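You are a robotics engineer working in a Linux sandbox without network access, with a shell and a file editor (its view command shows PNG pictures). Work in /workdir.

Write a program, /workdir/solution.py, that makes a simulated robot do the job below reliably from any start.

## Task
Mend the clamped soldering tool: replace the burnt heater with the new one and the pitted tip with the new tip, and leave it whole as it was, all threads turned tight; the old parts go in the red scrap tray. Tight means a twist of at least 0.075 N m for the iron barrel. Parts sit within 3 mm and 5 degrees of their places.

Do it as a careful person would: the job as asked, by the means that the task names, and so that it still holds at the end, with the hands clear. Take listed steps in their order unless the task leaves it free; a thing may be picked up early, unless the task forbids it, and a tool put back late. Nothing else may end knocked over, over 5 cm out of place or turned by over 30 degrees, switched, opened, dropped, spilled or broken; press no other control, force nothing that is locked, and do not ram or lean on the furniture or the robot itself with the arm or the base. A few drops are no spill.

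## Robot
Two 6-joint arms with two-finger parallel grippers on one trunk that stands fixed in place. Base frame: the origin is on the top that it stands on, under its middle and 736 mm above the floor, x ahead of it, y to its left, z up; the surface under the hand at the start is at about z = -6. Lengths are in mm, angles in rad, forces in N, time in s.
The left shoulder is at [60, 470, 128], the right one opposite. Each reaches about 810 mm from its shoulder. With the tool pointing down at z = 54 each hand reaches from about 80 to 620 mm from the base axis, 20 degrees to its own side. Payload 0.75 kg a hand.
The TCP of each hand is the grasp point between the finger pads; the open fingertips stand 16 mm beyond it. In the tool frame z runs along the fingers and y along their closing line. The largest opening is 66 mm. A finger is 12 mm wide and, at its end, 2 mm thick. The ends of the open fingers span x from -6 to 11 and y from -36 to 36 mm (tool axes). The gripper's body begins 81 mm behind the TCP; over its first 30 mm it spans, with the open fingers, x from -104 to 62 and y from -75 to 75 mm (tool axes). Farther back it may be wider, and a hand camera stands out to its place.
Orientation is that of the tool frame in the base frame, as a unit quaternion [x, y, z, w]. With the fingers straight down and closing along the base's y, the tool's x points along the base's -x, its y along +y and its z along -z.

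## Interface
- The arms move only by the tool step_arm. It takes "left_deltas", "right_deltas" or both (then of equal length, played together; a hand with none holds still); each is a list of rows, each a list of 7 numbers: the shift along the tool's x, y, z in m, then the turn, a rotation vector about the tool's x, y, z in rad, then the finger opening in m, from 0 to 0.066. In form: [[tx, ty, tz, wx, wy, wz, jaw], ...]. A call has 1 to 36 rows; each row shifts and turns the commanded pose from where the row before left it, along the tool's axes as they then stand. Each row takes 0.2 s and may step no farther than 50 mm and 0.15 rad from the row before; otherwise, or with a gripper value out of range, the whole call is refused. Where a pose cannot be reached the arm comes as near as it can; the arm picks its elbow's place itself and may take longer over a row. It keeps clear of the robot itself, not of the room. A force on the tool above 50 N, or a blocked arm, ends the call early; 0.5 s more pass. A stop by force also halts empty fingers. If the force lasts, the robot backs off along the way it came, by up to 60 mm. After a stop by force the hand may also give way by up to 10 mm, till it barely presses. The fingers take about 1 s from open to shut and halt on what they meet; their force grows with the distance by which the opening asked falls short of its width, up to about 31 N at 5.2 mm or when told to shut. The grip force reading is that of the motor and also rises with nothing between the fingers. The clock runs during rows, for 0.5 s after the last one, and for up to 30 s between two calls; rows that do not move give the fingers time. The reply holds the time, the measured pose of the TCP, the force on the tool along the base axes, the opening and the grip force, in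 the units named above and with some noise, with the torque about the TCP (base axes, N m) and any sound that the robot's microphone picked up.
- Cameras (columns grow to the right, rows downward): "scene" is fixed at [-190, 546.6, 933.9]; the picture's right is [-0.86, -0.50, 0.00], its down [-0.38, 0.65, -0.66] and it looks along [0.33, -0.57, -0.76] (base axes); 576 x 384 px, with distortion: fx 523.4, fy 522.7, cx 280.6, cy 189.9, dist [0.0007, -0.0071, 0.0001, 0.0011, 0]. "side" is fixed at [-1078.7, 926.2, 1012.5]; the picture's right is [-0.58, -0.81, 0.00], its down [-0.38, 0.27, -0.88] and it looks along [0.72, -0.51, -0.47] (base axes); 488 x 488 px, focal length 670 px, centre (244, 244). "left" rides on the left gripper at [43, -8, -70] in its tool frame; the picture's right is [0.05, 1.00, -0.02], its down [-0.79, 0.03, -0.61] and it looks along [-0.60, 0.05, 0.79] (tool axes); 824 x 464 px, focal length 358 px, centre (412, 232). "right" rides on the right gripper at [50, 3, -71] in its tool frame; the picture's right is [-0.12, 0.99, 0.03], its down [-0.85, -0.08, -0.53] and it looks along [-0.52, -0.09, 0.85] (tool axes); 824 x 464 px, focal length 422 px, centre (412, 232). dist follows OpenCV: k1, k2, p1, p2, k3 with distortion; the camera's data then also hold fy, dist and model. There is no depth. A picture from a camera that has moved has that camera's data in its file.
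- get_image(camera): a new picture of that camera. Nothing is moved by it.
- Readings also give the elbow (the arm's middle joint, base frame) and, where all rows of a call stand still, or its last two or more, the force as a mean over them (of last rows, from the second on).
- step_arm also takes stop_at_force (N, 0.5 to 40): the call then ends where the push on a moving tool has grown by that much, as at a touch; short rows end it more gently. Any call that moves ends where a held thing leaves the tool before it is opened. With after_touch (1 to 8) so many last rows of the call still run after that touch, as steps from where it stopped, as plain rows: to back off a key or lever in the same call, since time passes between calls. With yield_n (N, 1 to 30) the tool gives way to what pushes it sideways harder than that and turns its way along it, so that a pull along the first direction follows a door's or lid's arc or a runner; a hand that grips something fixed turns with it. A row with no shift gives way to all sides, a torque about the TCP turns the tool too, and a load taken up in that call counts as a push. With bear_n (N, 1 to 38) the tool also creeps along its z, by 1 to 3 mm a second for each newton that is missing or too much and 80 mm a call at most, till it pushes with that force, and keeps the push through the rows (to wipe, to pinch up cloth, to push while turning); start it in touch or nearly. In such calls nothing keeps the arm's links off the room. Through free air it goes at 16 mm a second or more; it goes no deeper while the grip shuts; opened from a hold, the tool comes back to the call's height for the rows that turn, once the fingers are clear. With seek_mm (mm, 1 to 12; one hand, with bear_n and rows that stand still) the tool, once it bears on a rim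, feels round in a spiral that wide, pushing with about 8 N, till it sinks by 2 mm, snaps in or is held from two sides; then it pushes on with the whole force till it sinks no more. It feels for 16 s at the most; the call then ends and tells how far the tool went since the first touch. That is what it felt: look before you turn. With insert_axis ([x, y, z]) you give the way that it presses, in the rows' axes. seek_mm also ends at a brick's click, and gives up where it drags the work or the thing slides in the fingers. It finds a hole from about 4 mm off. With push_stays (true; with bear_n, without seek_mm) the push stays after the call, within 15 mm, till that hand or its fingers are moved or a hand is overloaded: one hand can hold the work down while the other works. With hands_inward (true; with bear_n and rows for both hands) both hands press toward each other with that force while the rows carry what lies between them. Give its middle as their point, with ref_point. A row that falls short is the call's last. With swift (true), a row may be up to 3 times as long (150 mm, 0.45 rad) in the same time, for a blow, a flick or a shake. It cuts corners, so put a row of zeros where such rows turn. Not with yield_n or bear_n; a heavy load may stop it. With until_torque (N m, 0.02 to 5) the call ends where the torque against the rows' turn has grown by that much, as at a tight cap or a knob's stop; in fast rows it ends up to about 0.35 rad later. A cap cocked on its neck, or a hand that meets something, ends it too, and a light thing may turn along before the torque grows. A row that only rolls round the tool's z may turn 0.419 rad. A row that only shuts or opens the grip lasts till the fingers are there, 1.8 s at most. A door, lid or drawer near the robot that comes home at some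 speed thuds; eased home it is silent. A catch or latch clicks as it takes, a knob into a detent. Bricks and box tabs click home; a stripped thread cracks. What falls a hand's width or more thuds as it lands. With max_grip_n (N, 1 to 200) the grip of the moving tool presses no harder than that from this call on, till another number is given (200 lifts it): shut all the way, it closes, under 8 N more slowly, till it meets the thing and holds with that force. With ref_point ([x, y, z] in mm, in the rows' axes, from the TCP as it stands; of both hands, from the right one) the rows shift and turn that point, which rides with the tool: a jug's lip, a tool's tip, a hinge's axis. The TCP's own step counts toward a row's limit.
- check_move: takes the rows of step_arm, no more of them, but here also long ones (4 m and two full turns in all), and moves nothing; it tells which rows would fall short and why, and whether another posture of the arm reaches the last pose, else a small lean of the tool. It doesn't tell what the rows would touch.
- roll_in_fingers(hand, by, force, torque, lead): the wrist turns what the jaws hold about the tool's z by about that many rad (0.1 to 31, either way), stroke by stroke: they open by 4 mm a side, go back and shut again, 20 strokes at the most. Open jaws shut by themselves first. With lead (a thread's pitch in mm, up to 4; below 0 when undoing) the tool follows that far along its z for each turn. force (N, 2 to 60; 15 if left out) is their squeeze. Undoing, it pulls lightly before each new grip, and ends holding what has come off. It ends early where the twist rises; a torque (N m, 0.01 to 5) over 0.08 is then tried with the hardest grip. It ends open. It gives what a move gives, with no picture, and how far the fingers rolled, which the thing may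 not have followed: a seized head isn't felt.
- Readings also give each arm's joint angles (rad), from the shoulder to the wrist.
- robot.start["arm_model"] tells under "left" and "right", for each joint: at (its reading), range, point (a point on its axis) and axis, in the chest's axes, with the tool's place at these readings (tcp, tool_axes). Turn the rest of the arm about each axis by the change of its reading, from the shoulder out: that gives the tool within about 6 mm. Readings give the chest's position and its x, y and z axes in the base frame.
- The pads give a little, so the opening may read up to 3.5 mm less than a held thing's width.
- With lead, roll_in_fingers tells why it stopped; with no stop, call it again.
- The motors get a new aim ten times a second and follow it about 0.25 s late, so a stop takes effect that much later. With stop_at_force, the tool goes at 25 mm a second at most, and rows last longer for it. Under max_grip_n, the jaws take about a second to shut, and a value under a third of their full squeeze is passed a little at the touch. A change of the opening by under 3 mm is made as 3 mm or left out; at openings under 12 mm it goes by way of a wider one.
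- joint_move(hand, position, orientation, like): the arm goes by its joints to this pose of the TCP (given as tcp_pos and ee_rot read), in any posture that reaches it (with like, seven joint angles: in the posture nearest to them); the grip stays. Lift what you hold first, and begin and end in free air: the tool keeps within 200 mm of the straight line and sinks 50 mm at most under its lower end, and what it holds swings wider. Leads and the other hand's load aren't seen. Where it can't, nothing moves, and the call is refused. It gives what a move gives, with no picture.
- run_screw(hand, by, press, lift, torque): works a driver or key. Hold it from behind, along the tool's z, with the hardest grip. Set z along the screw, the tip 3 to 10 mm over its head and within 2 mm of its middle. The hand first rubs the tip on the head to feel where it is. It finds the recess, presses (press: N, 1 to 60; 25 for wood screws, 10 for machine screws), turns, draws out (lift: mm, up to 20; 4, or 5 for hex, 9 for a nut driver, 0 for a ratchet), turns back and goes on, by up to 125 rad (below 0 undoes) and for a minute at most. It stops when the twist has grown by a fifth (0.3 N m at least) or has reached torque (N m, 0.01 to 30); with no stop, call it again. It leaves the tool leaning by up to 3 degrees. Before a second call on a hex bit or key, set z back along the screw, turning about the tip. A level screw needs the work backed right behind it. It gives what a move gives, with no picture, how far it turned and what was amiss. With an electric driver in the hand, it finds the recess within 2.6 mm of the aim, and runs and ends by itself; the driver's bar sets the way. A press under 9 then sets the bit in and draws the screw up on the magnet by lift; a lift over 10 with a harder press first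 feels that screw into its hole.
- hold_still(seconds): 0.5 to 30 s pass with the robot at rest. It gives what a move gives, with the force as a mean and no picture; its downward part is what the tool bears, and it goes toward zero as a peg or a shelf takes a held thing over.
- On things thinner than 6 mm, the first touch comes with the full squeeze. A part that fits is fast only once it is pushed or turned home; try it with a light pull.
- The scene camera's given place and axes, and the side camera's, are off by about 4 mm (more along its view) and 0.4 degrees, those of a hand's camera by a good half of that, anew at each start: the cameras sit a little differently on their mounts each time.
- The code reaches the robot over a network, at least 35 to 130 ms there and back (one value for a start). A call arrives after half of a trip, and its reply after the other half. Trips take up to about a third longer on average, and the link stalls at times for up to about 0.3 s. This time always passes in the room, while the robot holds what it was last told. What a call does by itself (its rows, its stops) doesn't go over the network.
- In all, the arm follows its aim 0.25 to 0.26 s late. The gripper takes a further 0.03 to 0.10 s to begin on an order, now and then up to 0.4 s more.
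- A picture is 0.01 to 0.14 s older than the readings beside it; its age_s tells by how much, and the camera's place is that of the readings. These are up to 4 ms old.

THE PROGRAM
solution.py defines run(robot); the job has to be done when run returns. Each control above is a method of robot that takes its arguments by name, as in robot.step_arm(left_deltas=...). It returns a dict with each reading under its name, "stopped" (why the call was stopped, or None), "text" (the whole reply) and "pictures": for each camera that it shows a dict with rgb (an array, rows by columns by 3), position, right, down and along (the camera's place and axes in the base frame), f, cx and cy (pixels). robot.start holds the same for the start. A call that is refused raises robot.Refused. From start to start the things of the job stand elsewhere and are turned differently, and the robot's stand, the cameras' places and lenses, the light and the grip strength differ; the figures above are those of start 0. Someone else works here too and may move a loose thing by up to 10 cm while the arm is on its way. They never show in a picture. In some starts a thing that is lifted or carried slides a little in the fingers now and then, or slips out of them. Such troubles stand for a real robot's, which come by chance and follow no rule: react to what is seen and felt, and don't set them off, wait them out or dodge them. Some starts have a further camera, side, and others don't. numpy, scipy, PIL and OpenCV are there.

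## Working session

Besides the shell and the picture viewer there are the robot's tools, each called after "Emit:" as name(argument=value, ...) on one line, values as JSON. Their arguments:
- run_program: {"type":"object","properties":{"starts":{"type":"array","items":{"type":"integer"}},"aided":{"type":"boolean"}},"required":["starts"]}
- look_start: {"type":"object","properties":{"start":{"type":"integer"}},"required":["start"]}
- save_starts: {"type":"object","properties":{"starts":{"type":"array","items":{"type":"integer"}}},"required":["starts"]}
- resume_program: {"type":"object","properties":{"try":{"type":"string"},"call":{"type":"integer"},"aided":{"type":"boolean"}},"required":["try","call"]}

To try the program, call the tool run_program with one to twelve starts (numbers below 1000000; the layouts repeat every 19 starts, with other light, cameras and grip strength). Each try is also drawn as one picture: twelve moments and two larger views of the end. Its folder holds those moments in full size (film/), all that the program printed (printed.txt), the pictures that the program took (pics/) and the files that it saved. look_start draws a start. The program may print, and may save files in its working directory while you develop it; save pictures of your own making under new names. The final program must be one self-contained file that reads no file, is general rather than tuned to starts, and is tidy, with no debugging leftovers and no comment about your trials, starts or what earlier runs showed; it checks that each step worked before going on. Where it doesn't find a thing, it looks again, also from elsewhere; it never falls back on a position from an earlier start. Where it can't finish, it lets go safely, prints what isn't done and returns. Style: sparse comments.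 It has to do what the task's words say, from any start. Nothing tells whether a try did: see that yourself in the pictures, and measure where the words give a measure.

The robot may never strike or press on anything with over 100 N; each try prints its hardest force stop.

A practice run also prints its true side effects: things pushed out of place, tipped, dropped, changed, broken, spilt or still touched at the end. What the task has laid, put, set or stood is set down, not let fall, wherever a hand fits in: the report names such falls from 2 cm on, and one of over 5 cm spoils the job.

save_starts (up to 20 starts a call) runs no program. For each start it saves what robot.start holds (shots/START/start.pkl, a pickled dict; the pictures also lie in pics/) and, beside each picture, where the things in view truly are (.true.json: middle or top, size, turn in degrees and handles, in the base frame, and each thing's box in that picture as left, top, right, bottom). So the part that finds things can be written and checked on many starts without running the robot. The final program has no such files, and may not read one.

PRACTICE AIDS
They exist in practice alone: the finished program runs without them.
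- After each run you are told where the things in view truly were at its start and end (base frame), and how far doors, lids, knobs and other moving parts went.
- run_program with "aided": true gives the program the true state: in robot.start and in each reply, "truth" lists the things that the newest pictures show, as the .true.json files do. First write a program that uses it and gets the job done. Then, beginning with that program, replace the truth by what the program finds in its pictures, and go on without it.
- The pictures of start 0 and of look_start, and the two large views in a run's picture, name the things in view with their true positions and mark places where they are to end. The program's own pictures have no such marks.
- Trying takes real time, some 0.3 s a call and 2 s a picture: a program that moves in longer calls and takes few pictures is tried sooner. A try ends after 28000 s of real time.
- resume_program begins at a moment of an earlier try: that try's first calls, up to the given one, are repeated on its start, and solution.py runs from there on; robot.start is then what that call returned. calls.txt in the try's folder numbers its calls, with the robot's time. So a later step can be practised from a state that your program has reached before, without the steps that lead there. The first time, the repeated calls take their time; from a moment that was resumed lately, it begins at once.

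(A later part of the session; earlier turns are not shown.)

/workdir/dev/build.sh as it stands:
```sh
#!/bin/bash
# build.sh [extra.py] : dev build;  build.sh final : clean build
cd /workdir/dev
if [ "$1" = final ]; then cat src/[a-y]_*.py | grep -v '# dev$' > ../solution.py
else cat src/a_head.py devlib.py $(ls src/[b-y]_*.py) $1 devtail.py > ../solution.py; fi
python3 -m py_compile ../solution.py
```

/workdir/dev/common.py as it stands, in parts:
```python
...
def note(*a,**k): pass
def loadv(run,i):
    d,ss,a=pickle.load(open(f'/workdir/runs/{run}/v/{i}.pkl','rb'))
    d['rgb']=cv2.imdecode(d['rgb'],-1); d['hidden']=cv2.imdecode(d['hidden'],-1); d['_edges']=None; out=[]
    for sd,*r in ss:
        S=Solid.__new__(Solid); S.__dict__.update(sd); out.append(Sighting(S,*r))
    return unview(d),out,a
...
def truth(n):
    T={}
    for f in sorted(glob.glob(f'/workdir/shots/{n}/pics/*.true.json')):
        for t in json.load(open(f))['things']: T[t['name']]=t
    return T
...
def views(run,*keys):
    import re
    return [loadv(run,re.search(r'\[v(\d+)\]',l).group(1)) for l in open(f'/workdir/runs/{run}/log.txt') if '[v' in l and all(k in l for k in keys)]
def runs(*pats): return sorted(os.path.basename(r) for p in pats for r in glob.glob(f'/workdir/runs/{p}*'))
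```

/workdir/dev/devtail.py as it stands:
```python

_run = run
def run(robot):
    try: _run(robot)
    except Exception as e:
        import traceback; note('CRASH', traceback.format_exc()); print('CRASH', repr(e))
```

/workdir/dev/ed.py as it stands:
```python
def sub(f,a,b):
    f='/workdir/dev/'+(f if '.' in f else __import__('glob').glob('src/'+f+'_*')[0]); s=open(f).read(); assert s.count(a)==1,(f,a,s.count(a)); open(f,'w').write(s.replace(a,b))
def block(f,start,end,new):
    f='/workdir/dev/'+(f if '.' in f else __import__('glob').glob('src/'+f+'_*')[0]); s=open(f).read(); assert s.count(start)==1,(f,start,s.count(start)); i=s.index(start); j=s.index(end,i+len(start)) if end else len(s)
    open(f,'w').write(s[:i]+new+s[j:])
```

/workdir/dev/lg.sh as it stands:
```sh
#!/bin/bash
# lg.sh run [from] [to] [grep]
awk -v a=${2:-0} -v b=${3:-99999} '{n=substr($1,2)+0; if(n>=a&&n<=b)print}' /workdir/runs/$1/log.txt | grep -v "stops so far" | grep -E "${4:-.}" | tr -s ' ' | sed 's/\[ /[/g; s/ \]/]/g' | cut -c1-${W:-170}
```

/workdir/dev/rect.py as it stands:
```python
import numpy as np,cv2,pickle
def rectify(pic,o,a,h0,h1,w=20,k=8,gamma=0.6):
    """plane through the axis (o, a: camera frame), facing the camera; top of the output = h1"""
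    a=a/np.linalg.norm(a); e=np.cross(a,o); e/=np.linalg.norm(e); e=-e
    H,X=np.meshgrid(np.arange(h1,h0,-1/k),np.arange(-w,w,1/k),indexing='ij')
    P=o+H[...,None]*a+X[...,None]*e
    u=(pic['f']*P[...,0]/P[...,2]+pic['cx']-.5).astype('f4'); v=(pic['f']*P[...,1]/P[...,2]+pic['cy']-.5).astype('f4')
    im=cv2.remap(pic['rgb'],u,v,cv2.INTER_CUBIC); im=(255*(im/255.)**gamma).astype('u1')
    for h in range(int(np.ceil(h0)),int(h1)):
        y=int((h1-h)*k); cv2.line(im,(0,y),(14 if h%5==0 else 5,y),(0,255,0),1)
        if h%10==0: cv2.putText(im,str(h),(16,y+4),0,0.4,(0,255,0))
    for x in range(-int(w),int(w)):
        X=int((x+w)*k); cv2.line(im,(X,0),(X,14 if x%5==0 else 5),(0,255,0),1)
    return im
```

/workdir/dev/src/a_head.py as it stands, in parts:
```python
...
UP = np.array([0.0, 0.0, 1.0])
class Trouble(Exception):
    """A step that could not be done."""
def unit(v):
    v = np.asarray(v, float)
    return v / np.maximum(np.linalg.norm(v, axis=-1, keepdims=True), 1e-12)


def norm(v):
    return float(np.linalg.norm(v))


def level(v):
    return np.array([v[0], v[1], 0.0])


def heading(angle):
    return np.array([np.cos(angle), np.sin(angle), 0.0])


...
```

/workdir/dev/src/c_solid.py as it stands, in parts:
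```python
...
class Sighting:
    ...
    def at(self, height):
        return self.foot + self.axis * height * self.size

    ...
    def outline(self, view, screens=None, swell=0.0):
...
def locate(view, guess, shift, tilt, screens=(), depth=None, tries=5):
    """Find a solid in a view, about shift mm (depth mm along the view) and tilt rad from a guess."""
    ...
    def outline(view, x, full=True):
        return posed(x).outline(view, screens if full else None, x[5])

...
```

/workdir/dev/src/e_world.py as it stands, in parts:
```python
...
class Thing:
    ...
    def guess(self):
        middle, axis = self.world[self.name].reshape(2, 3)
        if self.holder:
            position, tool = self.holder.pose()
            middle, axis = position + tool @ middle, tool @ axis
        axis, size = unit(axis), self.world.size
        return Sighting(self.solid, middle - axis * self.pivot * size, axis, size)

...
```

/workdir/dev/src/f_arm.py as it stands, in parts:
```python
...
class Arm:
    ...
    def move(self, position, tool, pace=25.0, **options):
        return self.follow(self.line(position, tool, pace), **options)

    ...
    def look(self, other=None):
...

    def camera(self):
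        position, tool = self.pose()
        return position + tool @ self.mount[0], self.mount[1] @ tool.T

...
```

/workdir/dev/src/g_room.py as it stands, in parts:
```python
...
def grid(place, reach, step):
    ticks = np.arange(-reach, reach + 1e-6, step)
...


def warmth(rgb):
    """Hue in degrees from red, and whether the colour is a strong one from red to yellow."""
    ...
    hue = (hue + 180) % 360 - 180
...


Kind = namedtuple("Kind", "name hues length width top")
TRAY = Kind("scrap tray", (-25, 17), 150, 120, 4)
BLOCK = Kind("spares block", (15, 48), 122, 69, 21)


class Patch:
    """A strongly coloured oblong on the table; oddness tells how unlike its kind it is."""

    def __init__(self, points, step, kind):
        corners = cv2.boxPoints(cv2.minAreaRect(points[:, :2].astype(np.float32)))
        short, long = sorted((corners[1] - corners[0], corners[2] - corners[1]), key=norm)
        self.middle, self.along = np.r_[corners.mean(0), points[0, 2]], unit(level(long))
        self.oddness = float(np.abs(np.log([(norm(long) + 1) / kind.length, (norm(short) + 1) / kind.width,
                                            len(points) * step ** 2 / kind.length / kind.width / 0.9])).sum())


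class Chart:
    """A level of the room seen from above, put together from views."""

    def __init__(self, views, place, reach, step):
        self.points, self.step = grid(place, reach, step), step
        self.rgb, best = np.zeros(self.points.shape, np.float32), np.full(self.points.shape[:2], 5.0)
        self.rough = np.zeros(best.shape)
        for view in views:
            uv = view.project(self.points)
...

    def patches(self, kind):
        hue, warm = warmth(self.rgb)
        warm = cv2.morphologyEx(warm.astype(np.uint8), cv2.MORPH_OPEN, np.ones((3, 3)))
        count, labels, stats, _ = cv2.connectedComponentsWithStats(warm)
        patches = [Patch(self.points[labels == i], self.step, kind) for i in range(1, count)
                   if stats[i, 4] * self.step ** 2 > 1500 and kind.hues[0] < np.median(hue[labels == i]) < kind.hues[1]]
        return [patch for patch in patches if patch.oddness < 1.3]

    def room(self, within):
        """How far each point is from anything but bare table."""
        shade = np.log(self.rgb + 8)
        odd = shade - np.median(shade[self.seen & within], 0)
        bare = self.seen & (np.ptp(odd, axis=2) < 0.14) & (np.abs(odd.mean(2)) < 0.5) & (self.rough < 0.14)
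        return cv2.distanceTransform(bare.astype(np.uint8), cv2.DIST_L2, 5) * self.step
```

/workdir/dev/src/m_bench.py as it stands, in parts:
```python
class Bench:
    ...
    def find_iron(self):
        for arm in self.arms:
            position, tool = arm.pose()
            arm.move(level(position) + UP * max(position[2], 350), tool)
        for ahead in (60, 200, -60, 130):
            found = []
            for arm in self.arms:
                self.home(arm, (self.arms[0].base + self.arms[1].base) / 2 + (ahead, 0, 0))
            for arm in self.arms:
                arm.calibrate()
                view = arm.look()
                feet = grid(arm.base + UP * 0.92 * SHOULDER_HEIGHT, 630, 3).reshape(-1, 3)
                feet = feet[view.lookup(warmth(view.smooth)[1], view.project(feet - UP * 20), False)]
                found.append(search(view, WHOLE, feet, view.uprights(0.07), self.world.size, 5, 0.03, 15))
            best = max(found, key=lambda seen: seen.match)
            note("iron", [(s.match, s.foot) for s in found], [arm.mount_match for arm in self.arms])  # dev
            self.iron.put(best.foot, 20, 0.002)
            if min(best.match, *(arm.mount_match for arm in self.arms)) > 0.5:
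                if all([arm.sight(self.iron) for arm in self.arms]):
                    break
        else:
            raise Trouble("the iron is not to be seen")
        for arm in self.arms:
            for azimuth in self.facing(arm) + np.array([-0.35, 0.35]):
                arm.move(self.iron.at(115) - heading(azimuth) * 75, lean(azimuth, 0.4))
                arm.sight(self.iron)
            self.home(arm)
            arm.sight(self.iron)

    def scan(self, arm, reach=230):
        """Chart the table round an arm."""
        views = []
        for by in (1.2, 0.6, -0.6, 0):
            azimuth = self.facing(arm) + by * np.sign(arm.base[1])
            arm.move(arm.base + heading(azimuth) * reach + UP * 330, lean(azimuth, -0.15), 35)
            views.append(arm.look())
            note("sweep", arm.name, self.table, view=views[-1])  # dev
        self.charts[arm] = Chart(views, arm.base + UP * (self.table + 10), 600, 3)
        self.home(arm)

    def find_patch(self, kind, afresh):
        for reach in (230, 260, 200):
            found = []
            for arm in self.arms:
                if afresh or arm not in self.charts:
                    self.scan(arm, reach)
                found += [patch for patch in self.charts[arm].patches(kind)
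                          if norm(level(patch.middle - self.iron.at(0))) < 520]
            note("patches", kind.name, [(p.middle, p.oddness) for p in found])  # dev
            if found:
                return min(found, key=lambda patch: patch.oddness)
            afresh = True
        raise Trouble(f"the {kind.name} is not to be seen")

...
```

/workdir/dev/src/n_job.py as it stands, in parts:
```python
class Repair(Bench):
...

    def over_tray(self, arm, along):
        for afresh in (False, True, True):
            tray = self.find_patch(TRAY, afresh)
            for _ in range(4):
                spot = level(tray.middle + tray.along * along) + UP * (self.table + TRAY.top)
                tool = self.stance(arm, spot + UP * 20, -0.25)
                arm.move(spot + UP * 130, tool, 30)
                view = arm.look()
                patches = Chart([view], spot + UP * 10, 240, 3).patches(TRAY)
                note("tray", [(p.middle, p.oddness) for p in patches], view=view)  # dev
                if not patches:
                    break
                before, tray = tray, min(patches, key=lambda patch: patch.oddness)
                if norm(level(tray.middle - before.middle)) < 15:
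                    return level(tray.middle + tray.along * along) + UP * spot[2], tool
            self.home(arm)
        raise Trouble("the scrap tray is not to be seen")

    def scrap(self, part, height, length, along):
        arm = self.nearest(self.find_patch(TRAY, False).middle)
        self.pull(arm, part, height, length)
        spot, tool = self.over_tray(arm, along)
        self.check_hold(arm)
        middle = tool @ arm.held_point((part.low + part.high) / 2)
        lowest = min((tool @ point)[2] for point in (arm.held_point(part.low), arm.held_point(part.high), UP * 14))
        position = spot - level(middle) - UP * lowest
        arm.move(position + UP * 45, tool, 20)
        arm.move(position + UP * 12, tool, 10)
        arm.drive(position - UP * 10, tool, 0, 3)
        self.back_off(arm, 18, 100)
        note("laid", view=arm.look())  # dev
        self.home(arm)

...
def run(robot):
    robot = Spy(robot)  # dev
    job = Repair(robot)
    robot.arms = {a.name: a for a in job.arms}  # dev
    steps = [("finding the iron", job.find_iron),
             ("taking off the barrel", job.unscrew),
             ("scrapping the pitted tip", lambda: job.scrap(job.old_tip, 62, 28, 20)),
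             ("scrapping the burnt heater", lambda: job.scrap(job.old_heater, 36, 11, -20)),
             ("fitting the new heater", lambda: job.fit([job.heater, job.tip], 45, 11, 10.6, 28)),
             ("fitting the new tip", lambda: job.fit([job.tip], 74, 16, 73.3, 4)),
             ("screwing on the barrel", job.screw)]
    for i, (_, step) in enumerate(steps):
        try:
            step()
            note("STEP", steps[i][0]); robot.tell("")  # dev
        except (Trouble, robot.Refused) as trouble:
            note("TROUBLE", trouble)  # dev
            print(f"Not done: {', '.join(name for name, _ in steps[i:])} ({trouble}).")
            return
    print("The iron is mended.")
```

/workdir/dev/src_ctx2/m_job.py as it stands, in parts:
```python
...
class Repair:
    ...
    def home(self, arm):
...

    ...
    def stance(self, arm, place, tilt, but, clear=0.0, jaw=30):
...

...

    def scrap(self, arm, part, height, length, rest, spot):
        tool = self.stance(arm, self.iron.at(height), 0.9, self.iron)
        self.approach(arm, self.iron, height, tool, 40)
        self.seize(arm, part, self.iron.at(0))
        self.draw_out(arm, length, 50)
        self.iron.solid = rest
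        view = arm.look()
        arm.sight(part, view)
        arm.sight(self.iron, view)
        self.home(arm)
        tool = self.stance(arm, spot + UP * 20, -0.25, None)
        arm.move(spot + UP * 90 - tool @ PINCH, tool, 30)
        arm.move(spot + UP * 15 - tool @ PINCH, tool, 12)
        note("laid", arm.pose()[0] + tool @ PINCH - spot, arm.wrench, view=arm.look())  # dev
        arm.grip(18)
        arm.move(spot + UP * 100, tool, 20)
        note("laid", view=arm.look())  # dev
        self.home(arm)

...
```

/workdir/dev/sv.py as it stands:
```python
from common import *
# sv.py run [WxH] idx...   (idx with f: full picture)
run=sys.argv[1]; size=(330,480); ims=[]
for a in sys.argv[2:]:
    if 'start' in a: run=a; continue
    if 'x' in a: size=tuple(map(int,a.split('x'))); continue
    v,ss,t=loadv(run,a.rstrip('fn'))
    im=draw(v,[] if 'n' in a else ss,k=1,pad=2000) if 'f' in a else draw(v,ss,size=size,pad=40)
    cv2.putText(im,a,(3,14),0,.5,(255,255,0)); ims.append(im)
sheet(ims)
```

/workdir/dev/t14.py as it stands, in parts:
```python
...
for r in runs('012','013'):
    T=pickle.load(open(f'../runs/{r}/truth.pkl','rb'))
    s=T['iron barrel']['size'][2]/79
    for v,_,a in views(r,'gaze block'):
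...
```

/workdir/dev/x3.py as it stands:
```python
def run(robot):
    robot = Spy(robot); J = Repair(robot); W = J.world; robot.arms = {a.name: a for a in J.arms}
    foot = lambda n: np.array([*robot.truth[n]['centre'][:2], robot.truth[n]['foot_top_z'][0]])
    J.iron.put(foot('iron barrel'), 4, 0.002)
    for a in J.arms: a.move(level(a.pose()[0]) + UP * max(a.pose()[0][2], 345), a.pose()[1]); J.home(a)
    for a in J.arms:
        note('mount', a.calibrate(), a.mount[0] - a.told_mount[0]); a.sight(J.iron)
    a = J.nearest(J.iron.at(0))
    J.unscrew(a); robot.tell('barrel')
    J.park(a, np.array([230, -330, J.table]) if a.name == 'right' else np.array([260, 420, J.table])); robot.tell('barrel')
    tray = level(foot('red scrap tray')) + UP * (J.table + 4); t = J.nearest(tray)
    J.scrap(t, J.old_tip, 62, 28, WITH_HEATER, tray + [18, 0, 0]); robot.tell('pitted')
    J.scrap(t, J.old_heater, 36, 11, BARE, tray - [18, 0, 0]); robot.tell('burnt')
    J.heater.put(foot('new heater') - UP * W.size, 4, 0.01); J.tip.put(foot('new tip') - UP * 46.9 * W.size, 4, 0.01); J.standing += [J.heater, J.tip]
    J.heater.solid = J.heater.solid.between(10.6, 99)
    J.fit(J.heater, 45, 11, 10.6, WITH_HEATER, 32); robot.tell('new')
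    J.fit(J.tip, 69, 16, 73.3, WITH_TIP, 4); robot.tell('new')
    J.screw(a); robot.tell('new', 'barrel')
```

View /workdir/dev/m0.png

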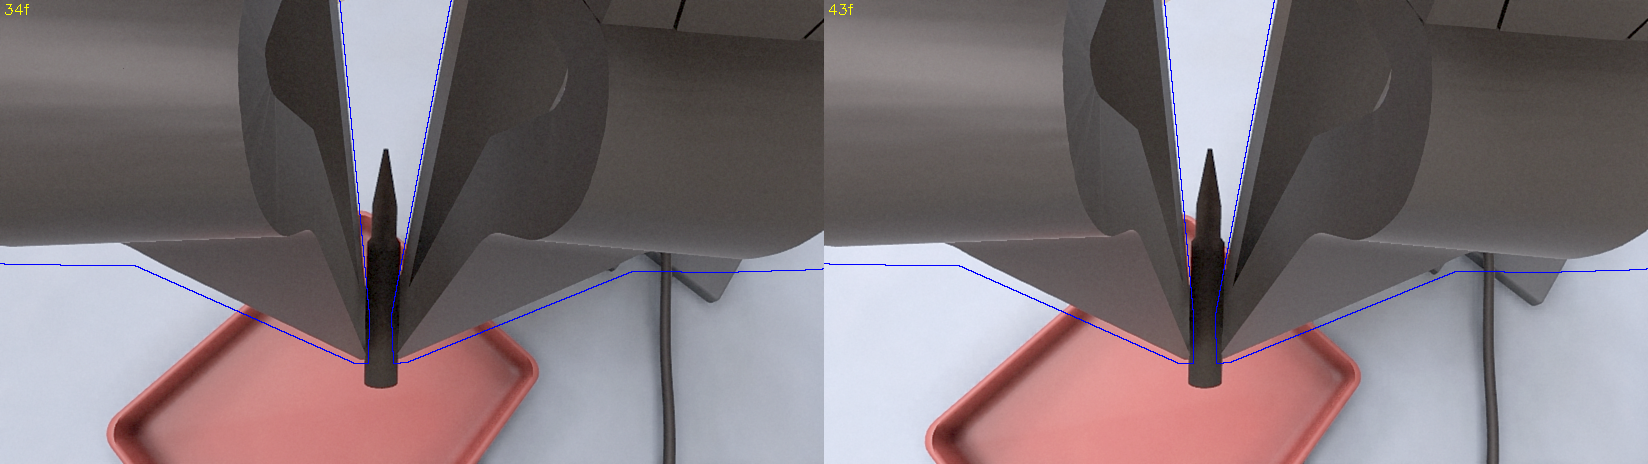

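```bash
cd /workdir/dev; python3 - <<'E'
from ed import *
block('g','class Patch:','class Chart:','')
sub('g','''BLOCK = Kind("spares block", (15, 48), 122, 69, 21)
''','''BLOCK = Kind("spares block", (15, 48), 122, 69, 21)
Patch = namedtuple("Patch", "match middle along")
''')
sub('g','(-25, 17), 150, 120, 4','(-25, 17), 148, 118, 4')
block('g','    def patches(self, kind):','    def room(','''    def patch(self, kind, near, reach):
        """The oblong near a place that is most like this kind of thing, as far as it is seen."""
        hue, warm = warmth(self.rgb)
        warm = (warm & (hue > kind.hues[0]) & (hue < kind.hues[1])).astype(np.float32)
        away = np.linalg.norm((self.points - near)[..., :2], axis=2) / reach
        offsets, found = grid(np.zeros(3), 120, self.step), []

        def total(image, kernel):
            return cv2.filter2D(image.astype(np.float32), -1, kernel.astype(np.float32), borderType=cv2.BORDER_CONSTANT)

        for angle in np.arange(24) * np.pi / 24:
            beyond = np.maximum(np.abs(offsets @ heading(angle)) - kind.length / 2,
                                np.abs(offsets @ heading(angle + np.pi / 2)) - kind.width / 2)
            inside, ring = beyond < 0, np.abs(beyond - 18) < 6
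            seen = total(self.seen, inside)
            match = (total(warm, 2.0 * inside - 2.0 * ring) - seen) / (seen + 0.3 * inside.sum())
            match -= 0.03 * away + (away > 1)
            best = np.unravel_index(match.argmax(), match.shape)
            found.append(Patch(float(match[best]), self.points[best], heading(angle)))
        return max(found, key=lambda patch: patch.match)

''')
block('m','            found = []\n            for arm in self.arms:\n                if afresh','            afresh = True','''            for arm in self.arms:
                if afresh or arm not in self.charts:
                    self.scan(arm, reach)
            best = max((chart.patch(kind, self.iron.at(0), 520) for chart in self.charts.values()),
                       key=lambda patch: patch.match)
            note("patches", kind.name, best)  # dev
            if best.match > 0.25:
                return best
''')
block('n','                patches = Chart([view]','                if norm(level(tray.middle - before','''                before, tray = tray, Chart([view], spot + UP * 10, 240, 3).patch(TRAY, tray.middle, 130)
                note("tray", tray, view=view)  # dev
                if tray.match < 0.25:
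                    break
''')
E
cat > t15.py <<'E'
from common import *
for r in runs('012','013'):
    T=pickle.load(open(f'../runs/{r}/truth.pkl','rb')); o=[]
    for n,y in (('left',470),('right',-470)):
        V=views(r,'sweep '+n); base=np.array([60,y,float(V[0][2][2])+10]); t=time.time()
        c=Chart([v[0] for v in V],base,600,3)
        for k,nm in ((TRAY,'red scrap tray'),(BLOCK,'spares block')):
            p=c.patch(k,np.array(T['iron barrel']['centre']),520); o.append('%s %.2f %s'%(nm[-4:],p.match,(p.middle[:2]-T[nm]['centre'][:2]).astype(int)))
    print(r,*o,'%.1f'%(time.time()-t))
for v,_,a in views('014_start21',' tray ['): print(Chart([v],np.array([7,-160,13.]),240,3).patch(TRAY,np.array([50,-120,0]),130))
E
python3 t15.py; ./build.sh
```

```text
012_start21 tray -0.02 [ 59 534] lock 0.47 [-7 -1] tray 0.75 [-4 -1] lock -0.02 [  80 -545] 0.8
013_start22 tray 0.61 [5 3] lock 0.48 [0 1] tray 0.66 [-1  5] lock -0.02 [498 -39] 0.8
013_start26 tray -0.02 [  2 620] lock 0.44 [1 1] tray 0.74 [5 1] lock 0.52 [7 3] 0.8
013_start29 tray -0.02 [ -4 576] lock 0.41 [6 2] tray 0.70 [-1  5] lock -0.02 [-177 -605] 0.8
013_start31 tray 0.66 [-1 -1] lock -0.03 [-209  554] tray 0.15 [ 11 -26] lock 0.34 [ 4 -8] 0.8
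013_start34 tray -0.02 [-19 578] lock 0.42 [9 1] tray 0.72 [2 4] lock 0.30 [  9 -21] 0.8
013_start37 tray -0.02 [ 41 566] lock 0.51 [-9  2] tray 0.69 [-7  4] lock -0.02 [  33 -566] 0.8
Patch(match=0.45800211265641033, middle=array([   4., -184.,   13.]), along=array([0., 1., 0.]))
Patch(match=0.46820899837854746, middle=array([   4., -184.,   13.]), along=array([0., 1., 0.]))
Patch(match=0.4746063799886699, middle=array([   4., -184.,   13.]), along=array([0., 1., 0.]))
```

Emit:
run_program(starts=[21], aided=true)

```text
start 21: the program ran to its end; ended at 340 s after 239 calls; force stops 0; side effects: burnt heater is still touched; picture: runs/015_start21/film.png
truly, at the start (base frame, mm): new tip middle [-5.0, 243.0, 45.0], turned 52.0 degrees; new heater middle [-3.0, 288.0, 47.0], turned -114.0 degrees; iron barrel middle [58.0, 51.0, 189.0], turned -91.0 degrees; red scrap tray top [7.0, -169.0, 3.0], turned -91.0 degrees; soldering iron leaflet middle [338.0, 260.0, 123.0], turned -68.0 degrees; loose mains plug middle [254.0, -383.0, 7.0], turned -85.0 degrees
truly, at the end (base frame, mm): new tip middle [-5.0, 243.0, 45.0], turned 52.0 degrees; new heater middle [-3.0, 288.0, 47.0], turned -114.0 degrees; iron barrel middle [149.0, 208.0, 39.0], turned -89.0 degrees; burnt heater middle [59.0, -215.0, 320.0], turned -113.0 degrees; pitted tip middle [32.0, -167.0, 6.0], turned -138.0 degrees; red scrap tray top [7.0, -169.0, 3.0], turned -91.0 degrees; spares block middle [-23.0, 264.0, 16.0], turned -114.0 degrees; red scrap tray middle [7.0, -169.0, 9.0], turned -91.0 degrees; unplugged cord middle [153.0, -155.0, 4.0]; soldering iron leaflet middle [338.0, 260.0, 123.0], turned -68.0 degrees; loose mains plug middle [254.0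, -383.0, 7.0], turned -85.0 degrees
Not done: scrapping the burnt heater, fitting the new heater, fitting the new tip, screwing on the barrel (the scrap tray is not to be seen).
```

```bash
cd /workdir/dev; W=200 ./lg.sh 015_start21 125 999 "patches|tray P|>>|seize|STEP" | head -60; python3 sv.py 015_start21 $(./lg.sh 015_start21 0 999 " tray P" | grep -o 'v[0-9]*\]' | tr -d 'v]' | tail -4 | head -2| sed 's/$/f/') || rm m0.png
python3 - <<'E'
from common import *
for v,_,a in views('015_start21',' tray P'):
    h,s,l=np.moveaxis(cv2.cvtColor(v.smooth,cv2.COLOR_RGB2HSV),-1,0); h=(h+180)%360-180
    m=(abs(h)<25)&(s>.15)&(v.hidden==0); print(np.percentile(s[m],[5,25,50,75,95]),np.percentile(h[m],[5,50,95]))
E
```

```text
#132 186s patches scrap tray Patch(match=0.7531564379275534, middle=array([3. , -170.1 , 6.84]), along=array([0., 1., 0.])) 
#147 204s seize pitted tip 5.7 [0.9 -1.3 0.2 0.12 0. -0.09] 
#157 218s patches scrap tray Patch(match=0.7531596395021036, middle=array([3. , -170.1 , 6.84]), along=array([0., 1., 0.])) 
#159 222s tray Patch(match=0.4919370991698272, middle=array([9. , -180.1 , 10.83]), along=array([0.92, 0.38, 0.])) [v34]
#171 238s STEP scrapping the pitted tip 
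#171 238s patches scrap tray Patch(match=0.7531596308161729, middle=array([3. , -170.1 , 6.84]), along=array([0., 1., 0.])) 
#178 247s seize burnt heater 2.9 [-0.7 -7.7 0.2 -0.13 0.06 0.17] 
#185 256s >> step_arm None ['heard: pop'] 
#188 260s patches scrap tray Patch(match=0.7531563559068292, middle=array([3. , -170.1 , 6.84]), along=array([0., 1., 0.])) 
#190 263s tray Patch(match=0.34849280037107416, middle=array([6. , -223.1 , 11.09]), along=array([0., 1., 0.])) [v44]
#192 264s tray Patch(match=0.13034096134895434, middle=array([6. , -171.1 , 11.09]), along=array([0., 1., 0.])) [v45]
#211 296s patches scrap tray Patch(match=0.6688017267069165, middle=array([0. , -170.1 , 7.09]), along=array([0., 1., 0.])) 
#213 299s tray Patch(match=0.3424569056111019, middle=array([6. , -220.1 , 11.09]), along=array([0., 1., 0.])) [v54]
#215 301s tray Patch(match=0.15850935004548672, middle=array([6. , -171.1 , 11.09]), along=array([0., 1., 0.])) [v55]
#234 334s patches scrap tray Patch(match=0.6671383729466522, middle=array([0. , -170.1 , 7.09]), along=array([0., 1., 0.])) 
#236 337s tray Patch(match=0.33970981080534357, middle=array([6. , -220.1 , 11.09]), along=array([0., 1., 0.])) [v64]
#238 338s tray Patch(match=0.14492581344550098, middle=array([6. , -171.1 , 11.09]), along=array([0., 1., 0.])) [v65]
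[0.36 0.49 0.54 0.57 0.73] [ 0.01  1.32 14.89]
[0.24 0.5  0.55 0.58 0.7 ] [ 0.01  1.4  20.73]
[0.19 0.38 0.5  0.59 0.69] [-1.23  1.81 21.35]
[0.24 0.5  0.55 0.58 0.71] [ 0.06  1.43 20.73]
[0.21 0.43 0.54 0.59 0.7 ] [-0.56  1.67 21.25]
[0.23 0.5  0.55 0.59 0.7 ] [ 0.07  1.44 20.73]
[0.2  0.41 0.53 0.6  0.7 ] [-0.71  1.79 21.22]
```

View /workdir/dev/m0.png

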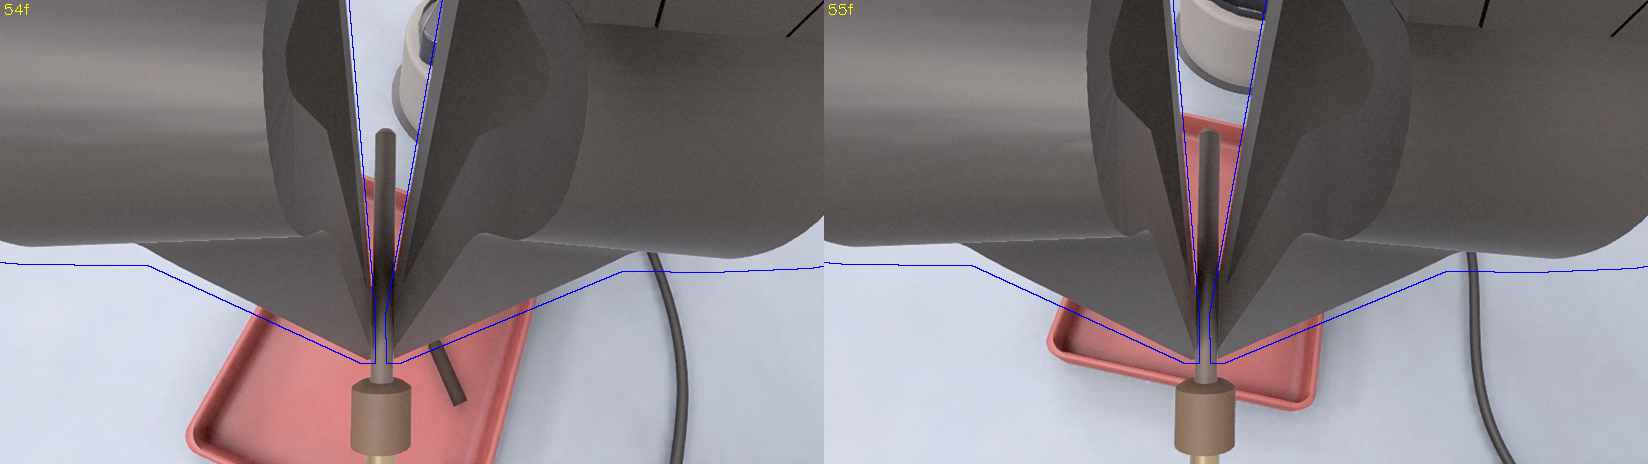

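```bash
cd /workdir/dev; python3 - <<'E'
from ed import *
sub('f','''    def camera(self):''','''    def look_past_load(self):
        view = self.look()
        if self.load:
            uv = np.clip(self.load.guess().outline(view, swell=2.0)[0], -9999, 9999).astype(np.int32)
            cv2.fillConvexPoly(view.hidden, cv2.convexHull(uv), 1)
        return view

    def camera(self):''')
sub('m','views.append(arm.look())','views.append(arm.look_past_load())')
block('n','    def over_tray(','    def scrap(','''    def over_tray(self, arm):
        for afresh in (False, True, True):
            tray = self.find_patch(TRAY, afresh)
            for _ in range(4):
                tool, views = self.stance(arm, tray.middle + UP * 12, -0.25), []
                for by in (70, -40, 15):
                    arm.move(tray.middle + UP * 160 - unit(level(tool[:, 0])) * by, tool, 30)
                    views.append(arm.look_past_load())
                before, tray = tray, Chart(views, tray.middle, 240, 3).patch(TRAY, tray.middle, 130)
                note("tray", tray, view=views[-1])  # dev
                if tray.match < 0.25:
                    break
                if norm(tray.middle - before.middle) < 20:
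                    return level(tray.middle) + UP * (self.table + TRAY.top), tool
            self.home(arm)
        raise Trouble("the scrap tray is not to be seen")

''')
sub('n','''        spot, tool = self.over_tray(arm, along)
''','''        spot, tool = self.over_tray(arm)
''')
sub('n','position = spot - level(middle) - UP * lowest','position = spot + tool[:, 1] * aside - level(middle) - UP * lowest')
sub('n','def scrap(self, part, height, length, along)','def scrap(self, part, height, length, aside)')
sub('n','62, 28, 20)','62, 28, 18)')
sub('n','36, 11, -20)','36, 11, -12)')
E
./build.sh
```

```text
(no output)
```

Emit:
run_program(starts=[21], aided=true)

```text
start 21: the program ran to its end; ended at 600 s after 470 calls; force stops 0; side effects: none; picture: runs/016_start21/film.png
truly, at the start (base frame, mm): new tip middle [-5.0, 243.0, 45.0], turned 52.0 degrees; new heater middle [-3.0, 288.0, 47.0], turned -114.0 degrees; iron barrel middle [58.0, 51.0, 189.0], turned -91.0 degrees; red scrap tray top [7.0, -169.0, 3.0], turned -91.0 degrees; soldering iron leaflet middle [338.0, 260.0, 123.0], turned -68.0 degrees; loose mains plug middle [254.0, -383.0, 7.0], turned -85.0 degrees
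truly, at the end (base frame, mm): new tip middle [58.0, 51.0, 220.0], turned 89.0 degrees; new heater middle [58.0, 51.0, 186.0], turned -128.0 degrees; iron barrel middle [58.0, 51.0, 189.0], turned -20.0 degrees; burnt heater middle [9.0, -156.0, 8.0], turned -137.0 degrees; pitted tip middle [-6.0, -176.0, 6.0], turned -136.0 degrees; red scrap tray top [7.0, -168.0, 3.0], turned -91.0 degrees; spares block middle [-23.0, 265.0, 16.0], turned -114.0 degrees; red scrap tray middle [7.0, -168.0, 9.0], turned -91.0 degrees; unplugged cord middle [153.0, -155.0, 4.0]; soldering iron leaflet middle [338.0, 260.0, 123.0], turned -68.0 degrees; loose mains plug middle [254.0, -383.0, 7.0], turned -85.0 degrees
The iron is mended.
```

```bash
cd /workdir/dev; W=170 ./lg.sh 016_start21 150 999 "tray P|>>|seize|upright|offset|sink|fitted|stroke|twist|gap|truth (new|barrel)[^|]*\|[^|]*\|? $" | sed 's/Patch(match=//; s/stopped in row.*one//' | head -90
```

```text
#151 208s seize pitted tip 0.0 [0.3 -4.6 0.3 0. -0.04 0.] 
#169 228s seize pitted tip 5.5 [0. -0.7 -0.2 0.2 -0.1 -0.12] 
#179 242s patches scrap tray 0.750702774551299, middle=array([3. , -170.1 , 8.78]), along=array([0., 1., 0.])) 
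#185 248s tray 0.7198020445385992, middle=array([6. , -161.1 , 8.78]), along=array([0., 1., 0.])) [v52]
#199 267s patches scrap tray 0.7507043509823798, middle=array([3. , -170.1 , 8.78]), along=array([0., 1., 0.])) 
#207 278s seize burnt heater 2.9 [-1.6 -1.5 0.1 0.14 -0.04 -0.13] 
#214 286s >> step_arm None ['heard: pop'] 
#217 291s patches scrap tray 0.7507046281724389, middle=array([3. , -170.1 , 8.78]), along=array([0., 1., 0.])) 
#223 297s tray 0.6086481216564934, middle=array([6. , -170.1 , 8.78]), along=array([0., 1., 0.])) [v62]
#242 324s upright new heater [0.7 0.71 0.71] [-3.43 281.1 12.72] [v65]
#242 324s upright new heater [0.69 0.71 0.71] [-8.14 288.69 10.07] [v66]
#242 324s upright new heater [0.7 0.71 0.71] [-5.6 286.11 13.38] [v67]
#242 324s upright new tip [0.69 0.72 0.78] [-3.73 237.53 -22.61] [v68]
#242 324s upright new tip [0.7 0.7 0.78] [-8.62 245.61 -25.38] [v69]
#242 324s upright new tip [0.69 0.71 0.78] [-5.73 242.13 -22.35] [v70]
#252 338s seize new heater 2.9 [0.1 3. 1.7 0.03 -0.18 0.12] 
#263 351s offset [3.48 44.17 28.63] [0.05 -0.79] [2, 2] 
#267 354s offset [-2.52 -0.53 21.18] [0.13 -0.16] [2, 2] 
#278 364s offset [-0.95 0.8 15.06] [-0. -1.39] [2, 2] 
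#282 370s sink 9.938 7.441 [0.4 5. 2. 0.03 0.08 0.] 
#283 371s sink 2.494 0.0 [0.7 5.6 3. 0.09 0.07 0.01] 
#286 371s offset [0.32 -0.29 8.24] [-0.01 -2.07] [2, 2] 
#292 380s >> step_arm None ['heard: snap'] 
#295 380s offset [0.1 -0.24 0.4] [0.07 0.16] [2, 2] 
#301 386s fitted -0.376 [-0.02 0.52] [2, 2] 
#301 386s truth new tip -4,244,20 t0 y52| new heater 58,51,150 t0 y-128| 
#309 401s upright new tip [0.71 0.75 0.79] [-1.9 234.94 -19.48] [v108]
#309 401s upright new tip [0.72 0.76 0.79] [-5.83 240.04 -22.98] [v109]
#309 401s upright new tip [0.68 0.76 0.79] [-3.88 235.63 -22.65] [v110]
#316 410s seize new tip 6.1 [-0.2 -0.5 3.4 0.01 0.02 0.] 
#328 424s offset [-0.61 37.2 95.78] [-0.13 -0.44] [3, 3] 
#332 426s offset [2.38 0.29 81.36] [-0.11 -0.12] [3, 2] 
#342 435s offset [0.35 1.38 75.82] [0.59 -1.36] [3, 2] 
#345 440s sink 8.533 7.28 [-0.3 -0.1 3.8 0.22 0.06 0.01] 
#348 440s offset [-0.01 -0.98 67.64] [-0.45 -2.26] [3, 2] 
#355 447s offset [-0. -0.2 45.64] [0.11 0.06] [3, 3] 
#361 454s fitted -0.215 [-0.07 0.23] [3, 3] 
#361 454s truth new tip 58,51,196 t0 y89| new heater 58,51,150 t0 y-128| 
#375 471s seize barrel 23.8 [-0.1 2.3 -0.1 -0.22 -0.04 0.] 
#384 482s offset [2.22 44.54 104.16] [-0.3 -0.48] [4, 4] 
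#388 486s offset [-0.28 0.59 102.12] [-0. -0.07] [4, 4] 
#392 489s offset [1.7 -2.07 67.55] [-0.06 -0.67] [4, 3] 
#400 496s offset [-0.67 0.81 68.63] [0.08 -0.63] [4, 3] 
#412 512s offset [0.2 -0.15 4.24] [-0.15 0.31] [2, 2] 
#420 526s stroke None -2.98 [0.1 -11.8 3. 0.01 0.01 0.01] -0.229 [v211]
#420 526s truth barrel 58,51,153 t0 y42| 
#427 537s stroke None -2.988 [-0.1 -0.3 -2.3 -0.27 0.11 -0.03] -0.194 [v212]
#427 537s truth barrel 58,51,152 t0 y-137| 
#435 549s stroke None -2.984 [-0.3 -2.3 -4.1 -0.3 0.1 0.01] -0.241 [v213]
#435 549s truth barrel 58,51,151 t0 y45| 
#442 561s stroke None -2.993 [0.1 -12.5 -0.2 0.11 0.04 0.04] -0.17 [v214]
#442 561s truth barrel 58,51,150 t0 y-139| 
#449 572s stroke None -2.982 [0. -7.6 0. 0. 0.03 0.04] -0.263 [v215]
#449 572s truth barrel 58,51,149 t0 y41| 
#455 582s >> step_arm  ['stopped in row 8 (left hand): the to
#456 582s stroke  -1.514 [-0.3 0.2 1.5 0.23 0. -0.05] 0.0 [v2
#456 582s truth barrel 58,51,149 t0 y-20| 
#457 583s twist -0.154 -1.51 [-0.5 -3.3 5.5 0.27 -0.05 0.03] 
#458 584s twist -0.254 -1.51 [-0.9 4.9 0.2 -0.18 0.1 0.09] 
#459 585s twist -0.299 -1.514 [0. 3.8 0.3 -0.19 0. 0.18] 
#460 586s twist -0.321 -1.521 [-1.1 4.1 0.3 -0.16 0.01 0.17] 
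#461 586s twist -0.379 -1.524 [0. 2.3 0.5 -0.16 0. 0.13] 
#462 587s twist -0.283 -1.54 [-1.5 3.5 -0.3 -0.08 -0.03 0.19] 
#463 588s twist -0.272 -1.549 [-1.6 4.6 0.7 -0.17 -0.07 0.21] 
#464 589s twist -0.321 -1.553 [-0.9 4.7 -0.6 -0.18 0. 0.14] 
#468 594s gap -0.056 
```

```bash
cd /workdir/dev; W=170 ./lg.sh 016_start21 130 170 "sight|settle|choose|seize"; python3 sv.py 016_start21 $(./lg.sh 016_start21 130 151 "sight right pitted" | grep -o 'v[0-9]*\]' | tr -d 'v]' | sed 's/$/f/') || rm m0.png
```

```text
#131 184s sight right iron 0.0 [0. 0. 0.] [-0.01 -0.] [1.33 1.71 2.17] 0.994 [v30]
#131 184s sight right burnt heater 0.73 [3.42 0.49 -0.] [-0.15 1.63] [1.28 1.69 2.29] 0.994 [v31]
#131 184s sight right pitted tip 0.83 [-3.84 6.96 -3.85] [0.61 -1.46] [0.32 1.66 1.79] 0.993 [v32]
#139 193s settle right 8 [0.09 -0.06 0.38 -0.29 -0.44 -2.6] 
#140 195s seize pitted tip 0.0 [1. 3.3 1.4 0.04 -0.06 -0.03] 
#143 199s choose right 0.0 0.005 [58.12 46.69 212.13] [-0.31 0.72 -0.62] 
#145 201s sight right iron 0.0 [0. 0. 0.] [-0.01 -0.] [4.28 3.68 3.2] 0.993 [v33]
#145 201s sight right burnt heater 0.47 [3.88 2.81 4.33] [0.17 -1.15] [4. 3.68 2.92] 0.993 [v34]
#145 201s sight right pitted tip 0.76 [-3.77 7.04 -3.09] [0.58 -0.27] [2.04 4.43 3.26] 0.994 [v35]
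#147 202s sight right iron 0.0 [0. 0. 0.] [0. 0.] [1.68 2.78 2.67] 0.993 [v36]
#147 202s sight right burnt heater 0.57 [0.83 -1.43 -0.11] [2.06 -0.39] [1.58 2.79 2.56] 0.993 [v37]
#147 202s sight right pitted tip 0.76 [-3.12 7.04 -3.19] [0.05 0.06] [0.51 2.15 2.82] 0.993 [v38]
#149 205s sight right iron 0.0 [0. 0. 0.] [0. -0.] [1.47 2.6 2.34] 0.993 [v39]
#149 205s sight right burnt heater 0.77 [-1.35 1.67 0.03] [0.13 -0.97] [1.38 2.61 2.28] 0.993 [v40]
#149 205s sight right pitted tip 0.82 [-2.52 7.67 -2.96] [-0.49 0.72] [0.37 1.86 2.36] 0.993 [v41]
#150 206s settle right 1 [-0.53 0.41 0.65 0.15 0.17 0.33] 
#151 208s seize pitted tip 0.0 [0.3 -4.6 0.3 0. -0.04 0.] 
#154 212s choose right 4.8 4.801 [59.31 46.33 212.56] [-0.16 0.77 -0.62] 
#156 214s sight right iron 0.0 [0. 0. 0.] [0. -0.] [3.08 4.24 3.23] 0.994 [v42]
#156 214s sight right burnt heater 0.56 [-3.62 1.01 5.31] [-1.33 -1.38] [2.87 4.24 2.93] 0.994 [v43]
#156 214s sight right pitted tip 0.79 [-0.1 1.59 -1.27] [-0.82 0.04] [2.05 3.6 3.21] 0.995 [v44]
#158 216s sight right iron 0.0 [0. 0. 0.] [-0. -0.] [1.59 2.51 2.63] 0.995 [v45]
#158 216s sight right burnt heater 0.72 [0.4 0.68 0.01] [-0.15 -0.79] [1.52 2.51 2.53] 0.995 [v46]
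#158 216s sight right pitted tip 0.81 [-1.9 6.8 -2.3] [-0.7 -0.45] [0.43 2.14 2.83] 0.995 [v47]
#160 218s sight right iron 0.0 [0. 0. 0.] [0. -0.] [1.37 2.42 2.41] 0.996 [v48]
#160 218s sight right burnt heater 0.76 [-0.25 2.28 0.04] [-0.54 -1.01] [1.3 2.42 2.29] 0.996 [v49]
#160 218s sight right pitted tip 0.84 [-1.5 7.26 -2.8] [-0.83 0.17] [0.34 1.86 2.48] 0.996 [v50]
#168 227s settle right 8 [1.99 -0.17 -1.21 -0.62 -0.33 1.02] 
#169 228s seize pitted tip 5.5 [0. -0.7 -0.2 0.2 -0.1 -0.12] 
```

View /workdir/dev/m0.png

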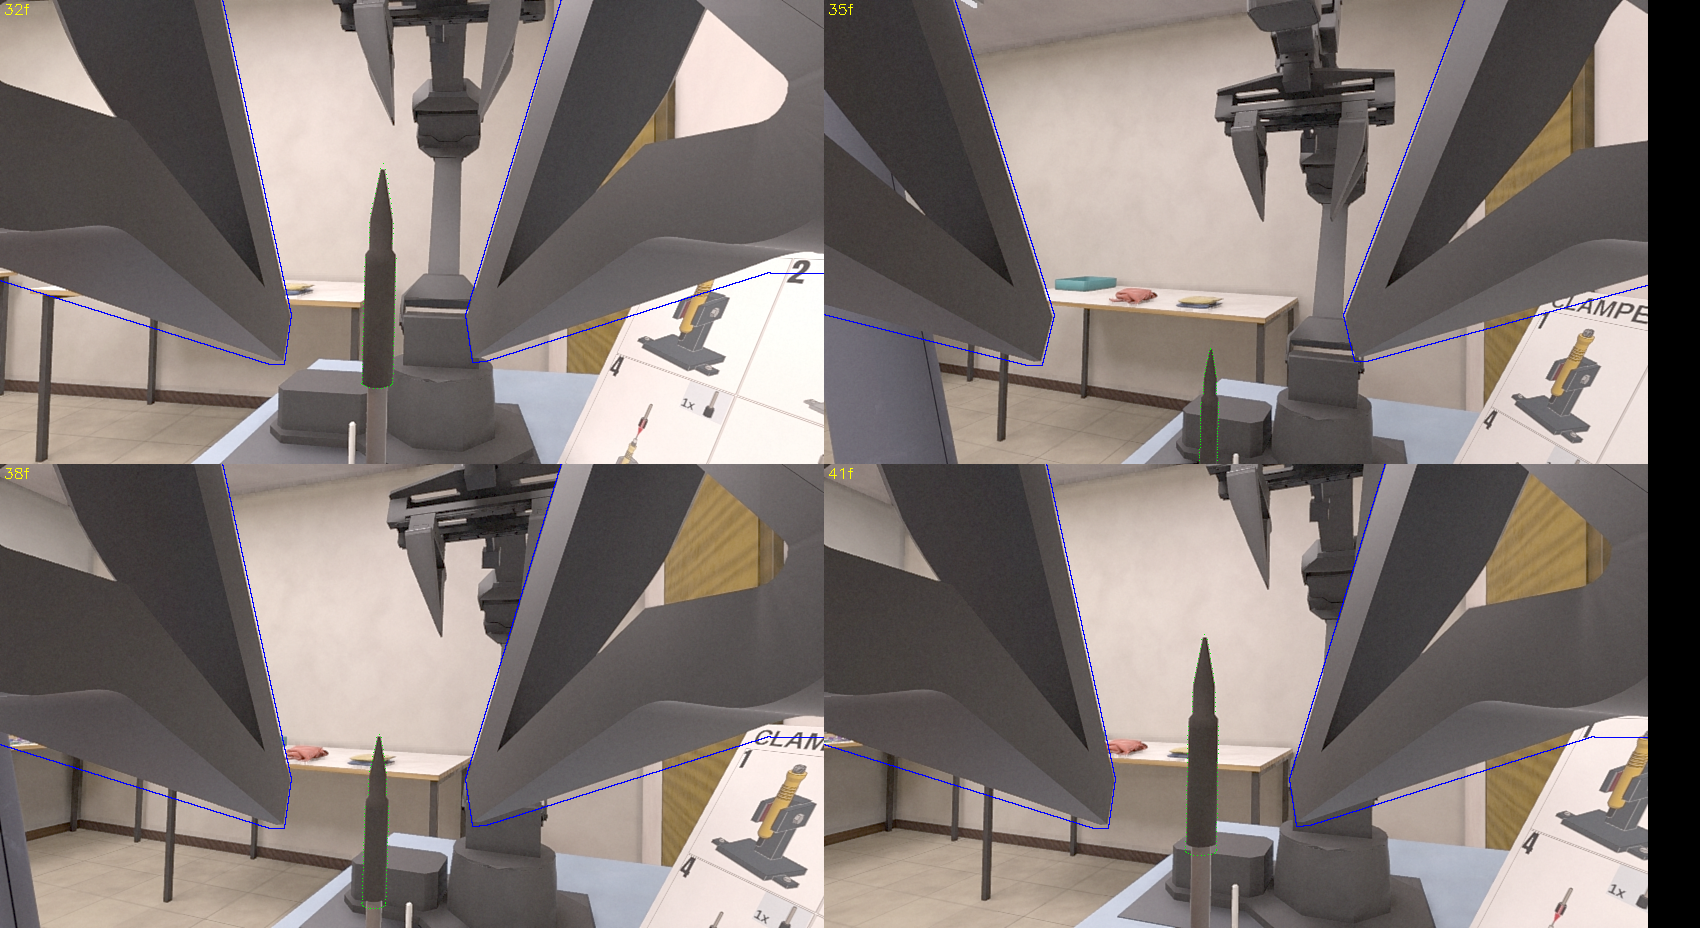

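```bash
cd /workdir/dev; python3 - <<'E'
from common import *
for i in (32,35,38,41,44,47,50,51):
    v,ss,a=loadv('016_start21',i); g=ss[0]
    s=locate(v,g,3,.04,depth=10)
    print(i,a[2],'%.2f %.2f'%(g.match,s.match),'dist %.1f %.1f'%(norm(g.at(70)-v.place),norm(s.at(70)-v.place)),np.sqrt(np.diag(s.cov)),s.at(70),v.focal[0])
E
./lg.sh 016_start21 0 130 "sight right" | cut -c1-140; ./lg.sh 016_start21 169 180 "sight right" | cut -c1-140
```

```text
32 pitted tip 0.83 0.91 dist 92.3 94.7 [0.02 0.18 0.54 0.   0.03] [ 52.09  55.19 212.88] 424.1
35 pitted tip 0.76 0.81 dist 175.9 184.8 [0.06 0.64 4.72 0.   0.04] [ 51.46  61.64 215.02] 424.1
38 pitted tip 0.76 0.80 dist 124.7 130.9 [0.03 0.14 1.06 0.   0.04] [ 52.8   59.28 216.36] 424.1
41 pitted tip 0.82 0.91 dist 93.9 98.6 [0.02 0.17 0.48 0.   0.03] [ 54.24  59.06 217.8 ] 424.1
44 pitted tip 0.79 0.83 dist 170.0 177.2 [0.04 0.14 2.17 0.   0.04] [ 57.99  54.81 217.68] 424.1
47 pitted tip 0.81 0.86 dist 124.8 129.5 [0.03 0.14 0.97 0.   0.04] [ 56.44  57.6  217.05] 424.1
50 pitted tip 0.84 0.90 dist 94.7 99.1 [0.02 0.21 0.76 0.   0.03] [ 56.48  58.32 217.6 ] 424.1
51 pitted tip 0.78 0.86 dist 92.1 94.0 [0.03 0.23 0.78 0.   0.03] [ 56.04  54.23 266.05] 424.1
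#16 17s sight right iron 0.78 [6.76 -8.16 4.71] [1.71 -0.05] [26.31 24.54 25.4] 0.962 [v2]
#24 28s sight right iron 0.84 [5.2 1.67 -1.14] [0.19 0.78] [6.54 4.82 6.05] 0.997 [v6]
#26 31s sight right iron 0.78 [0.99 0.89 0.18] [0.09 -0.42] [3.42 2.28 2.41] 0.994 [v7]
#28 33s sight right iron 0.78 [-1.16 0.49 -0.74] [-0.05 0.59] [4.12 3.98 3.8] 0.996 [v8]
#127 180s sight right iron 0.0 [0. 0. 0.] [-0.01 -0.01] [8.12 6.33 5.31] 1.001 [v24]
#127 180s sight right burnt heater 0.33 [4.94 -0.28 8.6] [0.52 0.1] [8.04 6.36 5.18] 1.001 [v25]
#127 180s sight right pitted tip 0.81 [0.5 -1.22 0.56] [0.12 0.05] [8.13 6.37 5.33] 1.001 [v26]
#129 182s sight right iron 0.0 [0. 0. 0.] [-0.01 -0.01] [1.72 2.48 4.39] 1.001 [v27]
#129 182s sight right burnt heater 0.55 [-4.68 0.92 10.97] [-0.9 0.91] [2.07 2.54 4.46] 1.001 [v28]
#129 182s sight right pitted tip 0.83 [1.41 6.07 -9.22] [1.01 -2.23] [0.91 0.87 3.73] 0.996 [v29]
#178 239s sight right pitted tip 0.78 [-2.65 4.7 0.96] [-0.75 1.84] [0.73 0.87 1.09] 0.997 [v51]
```

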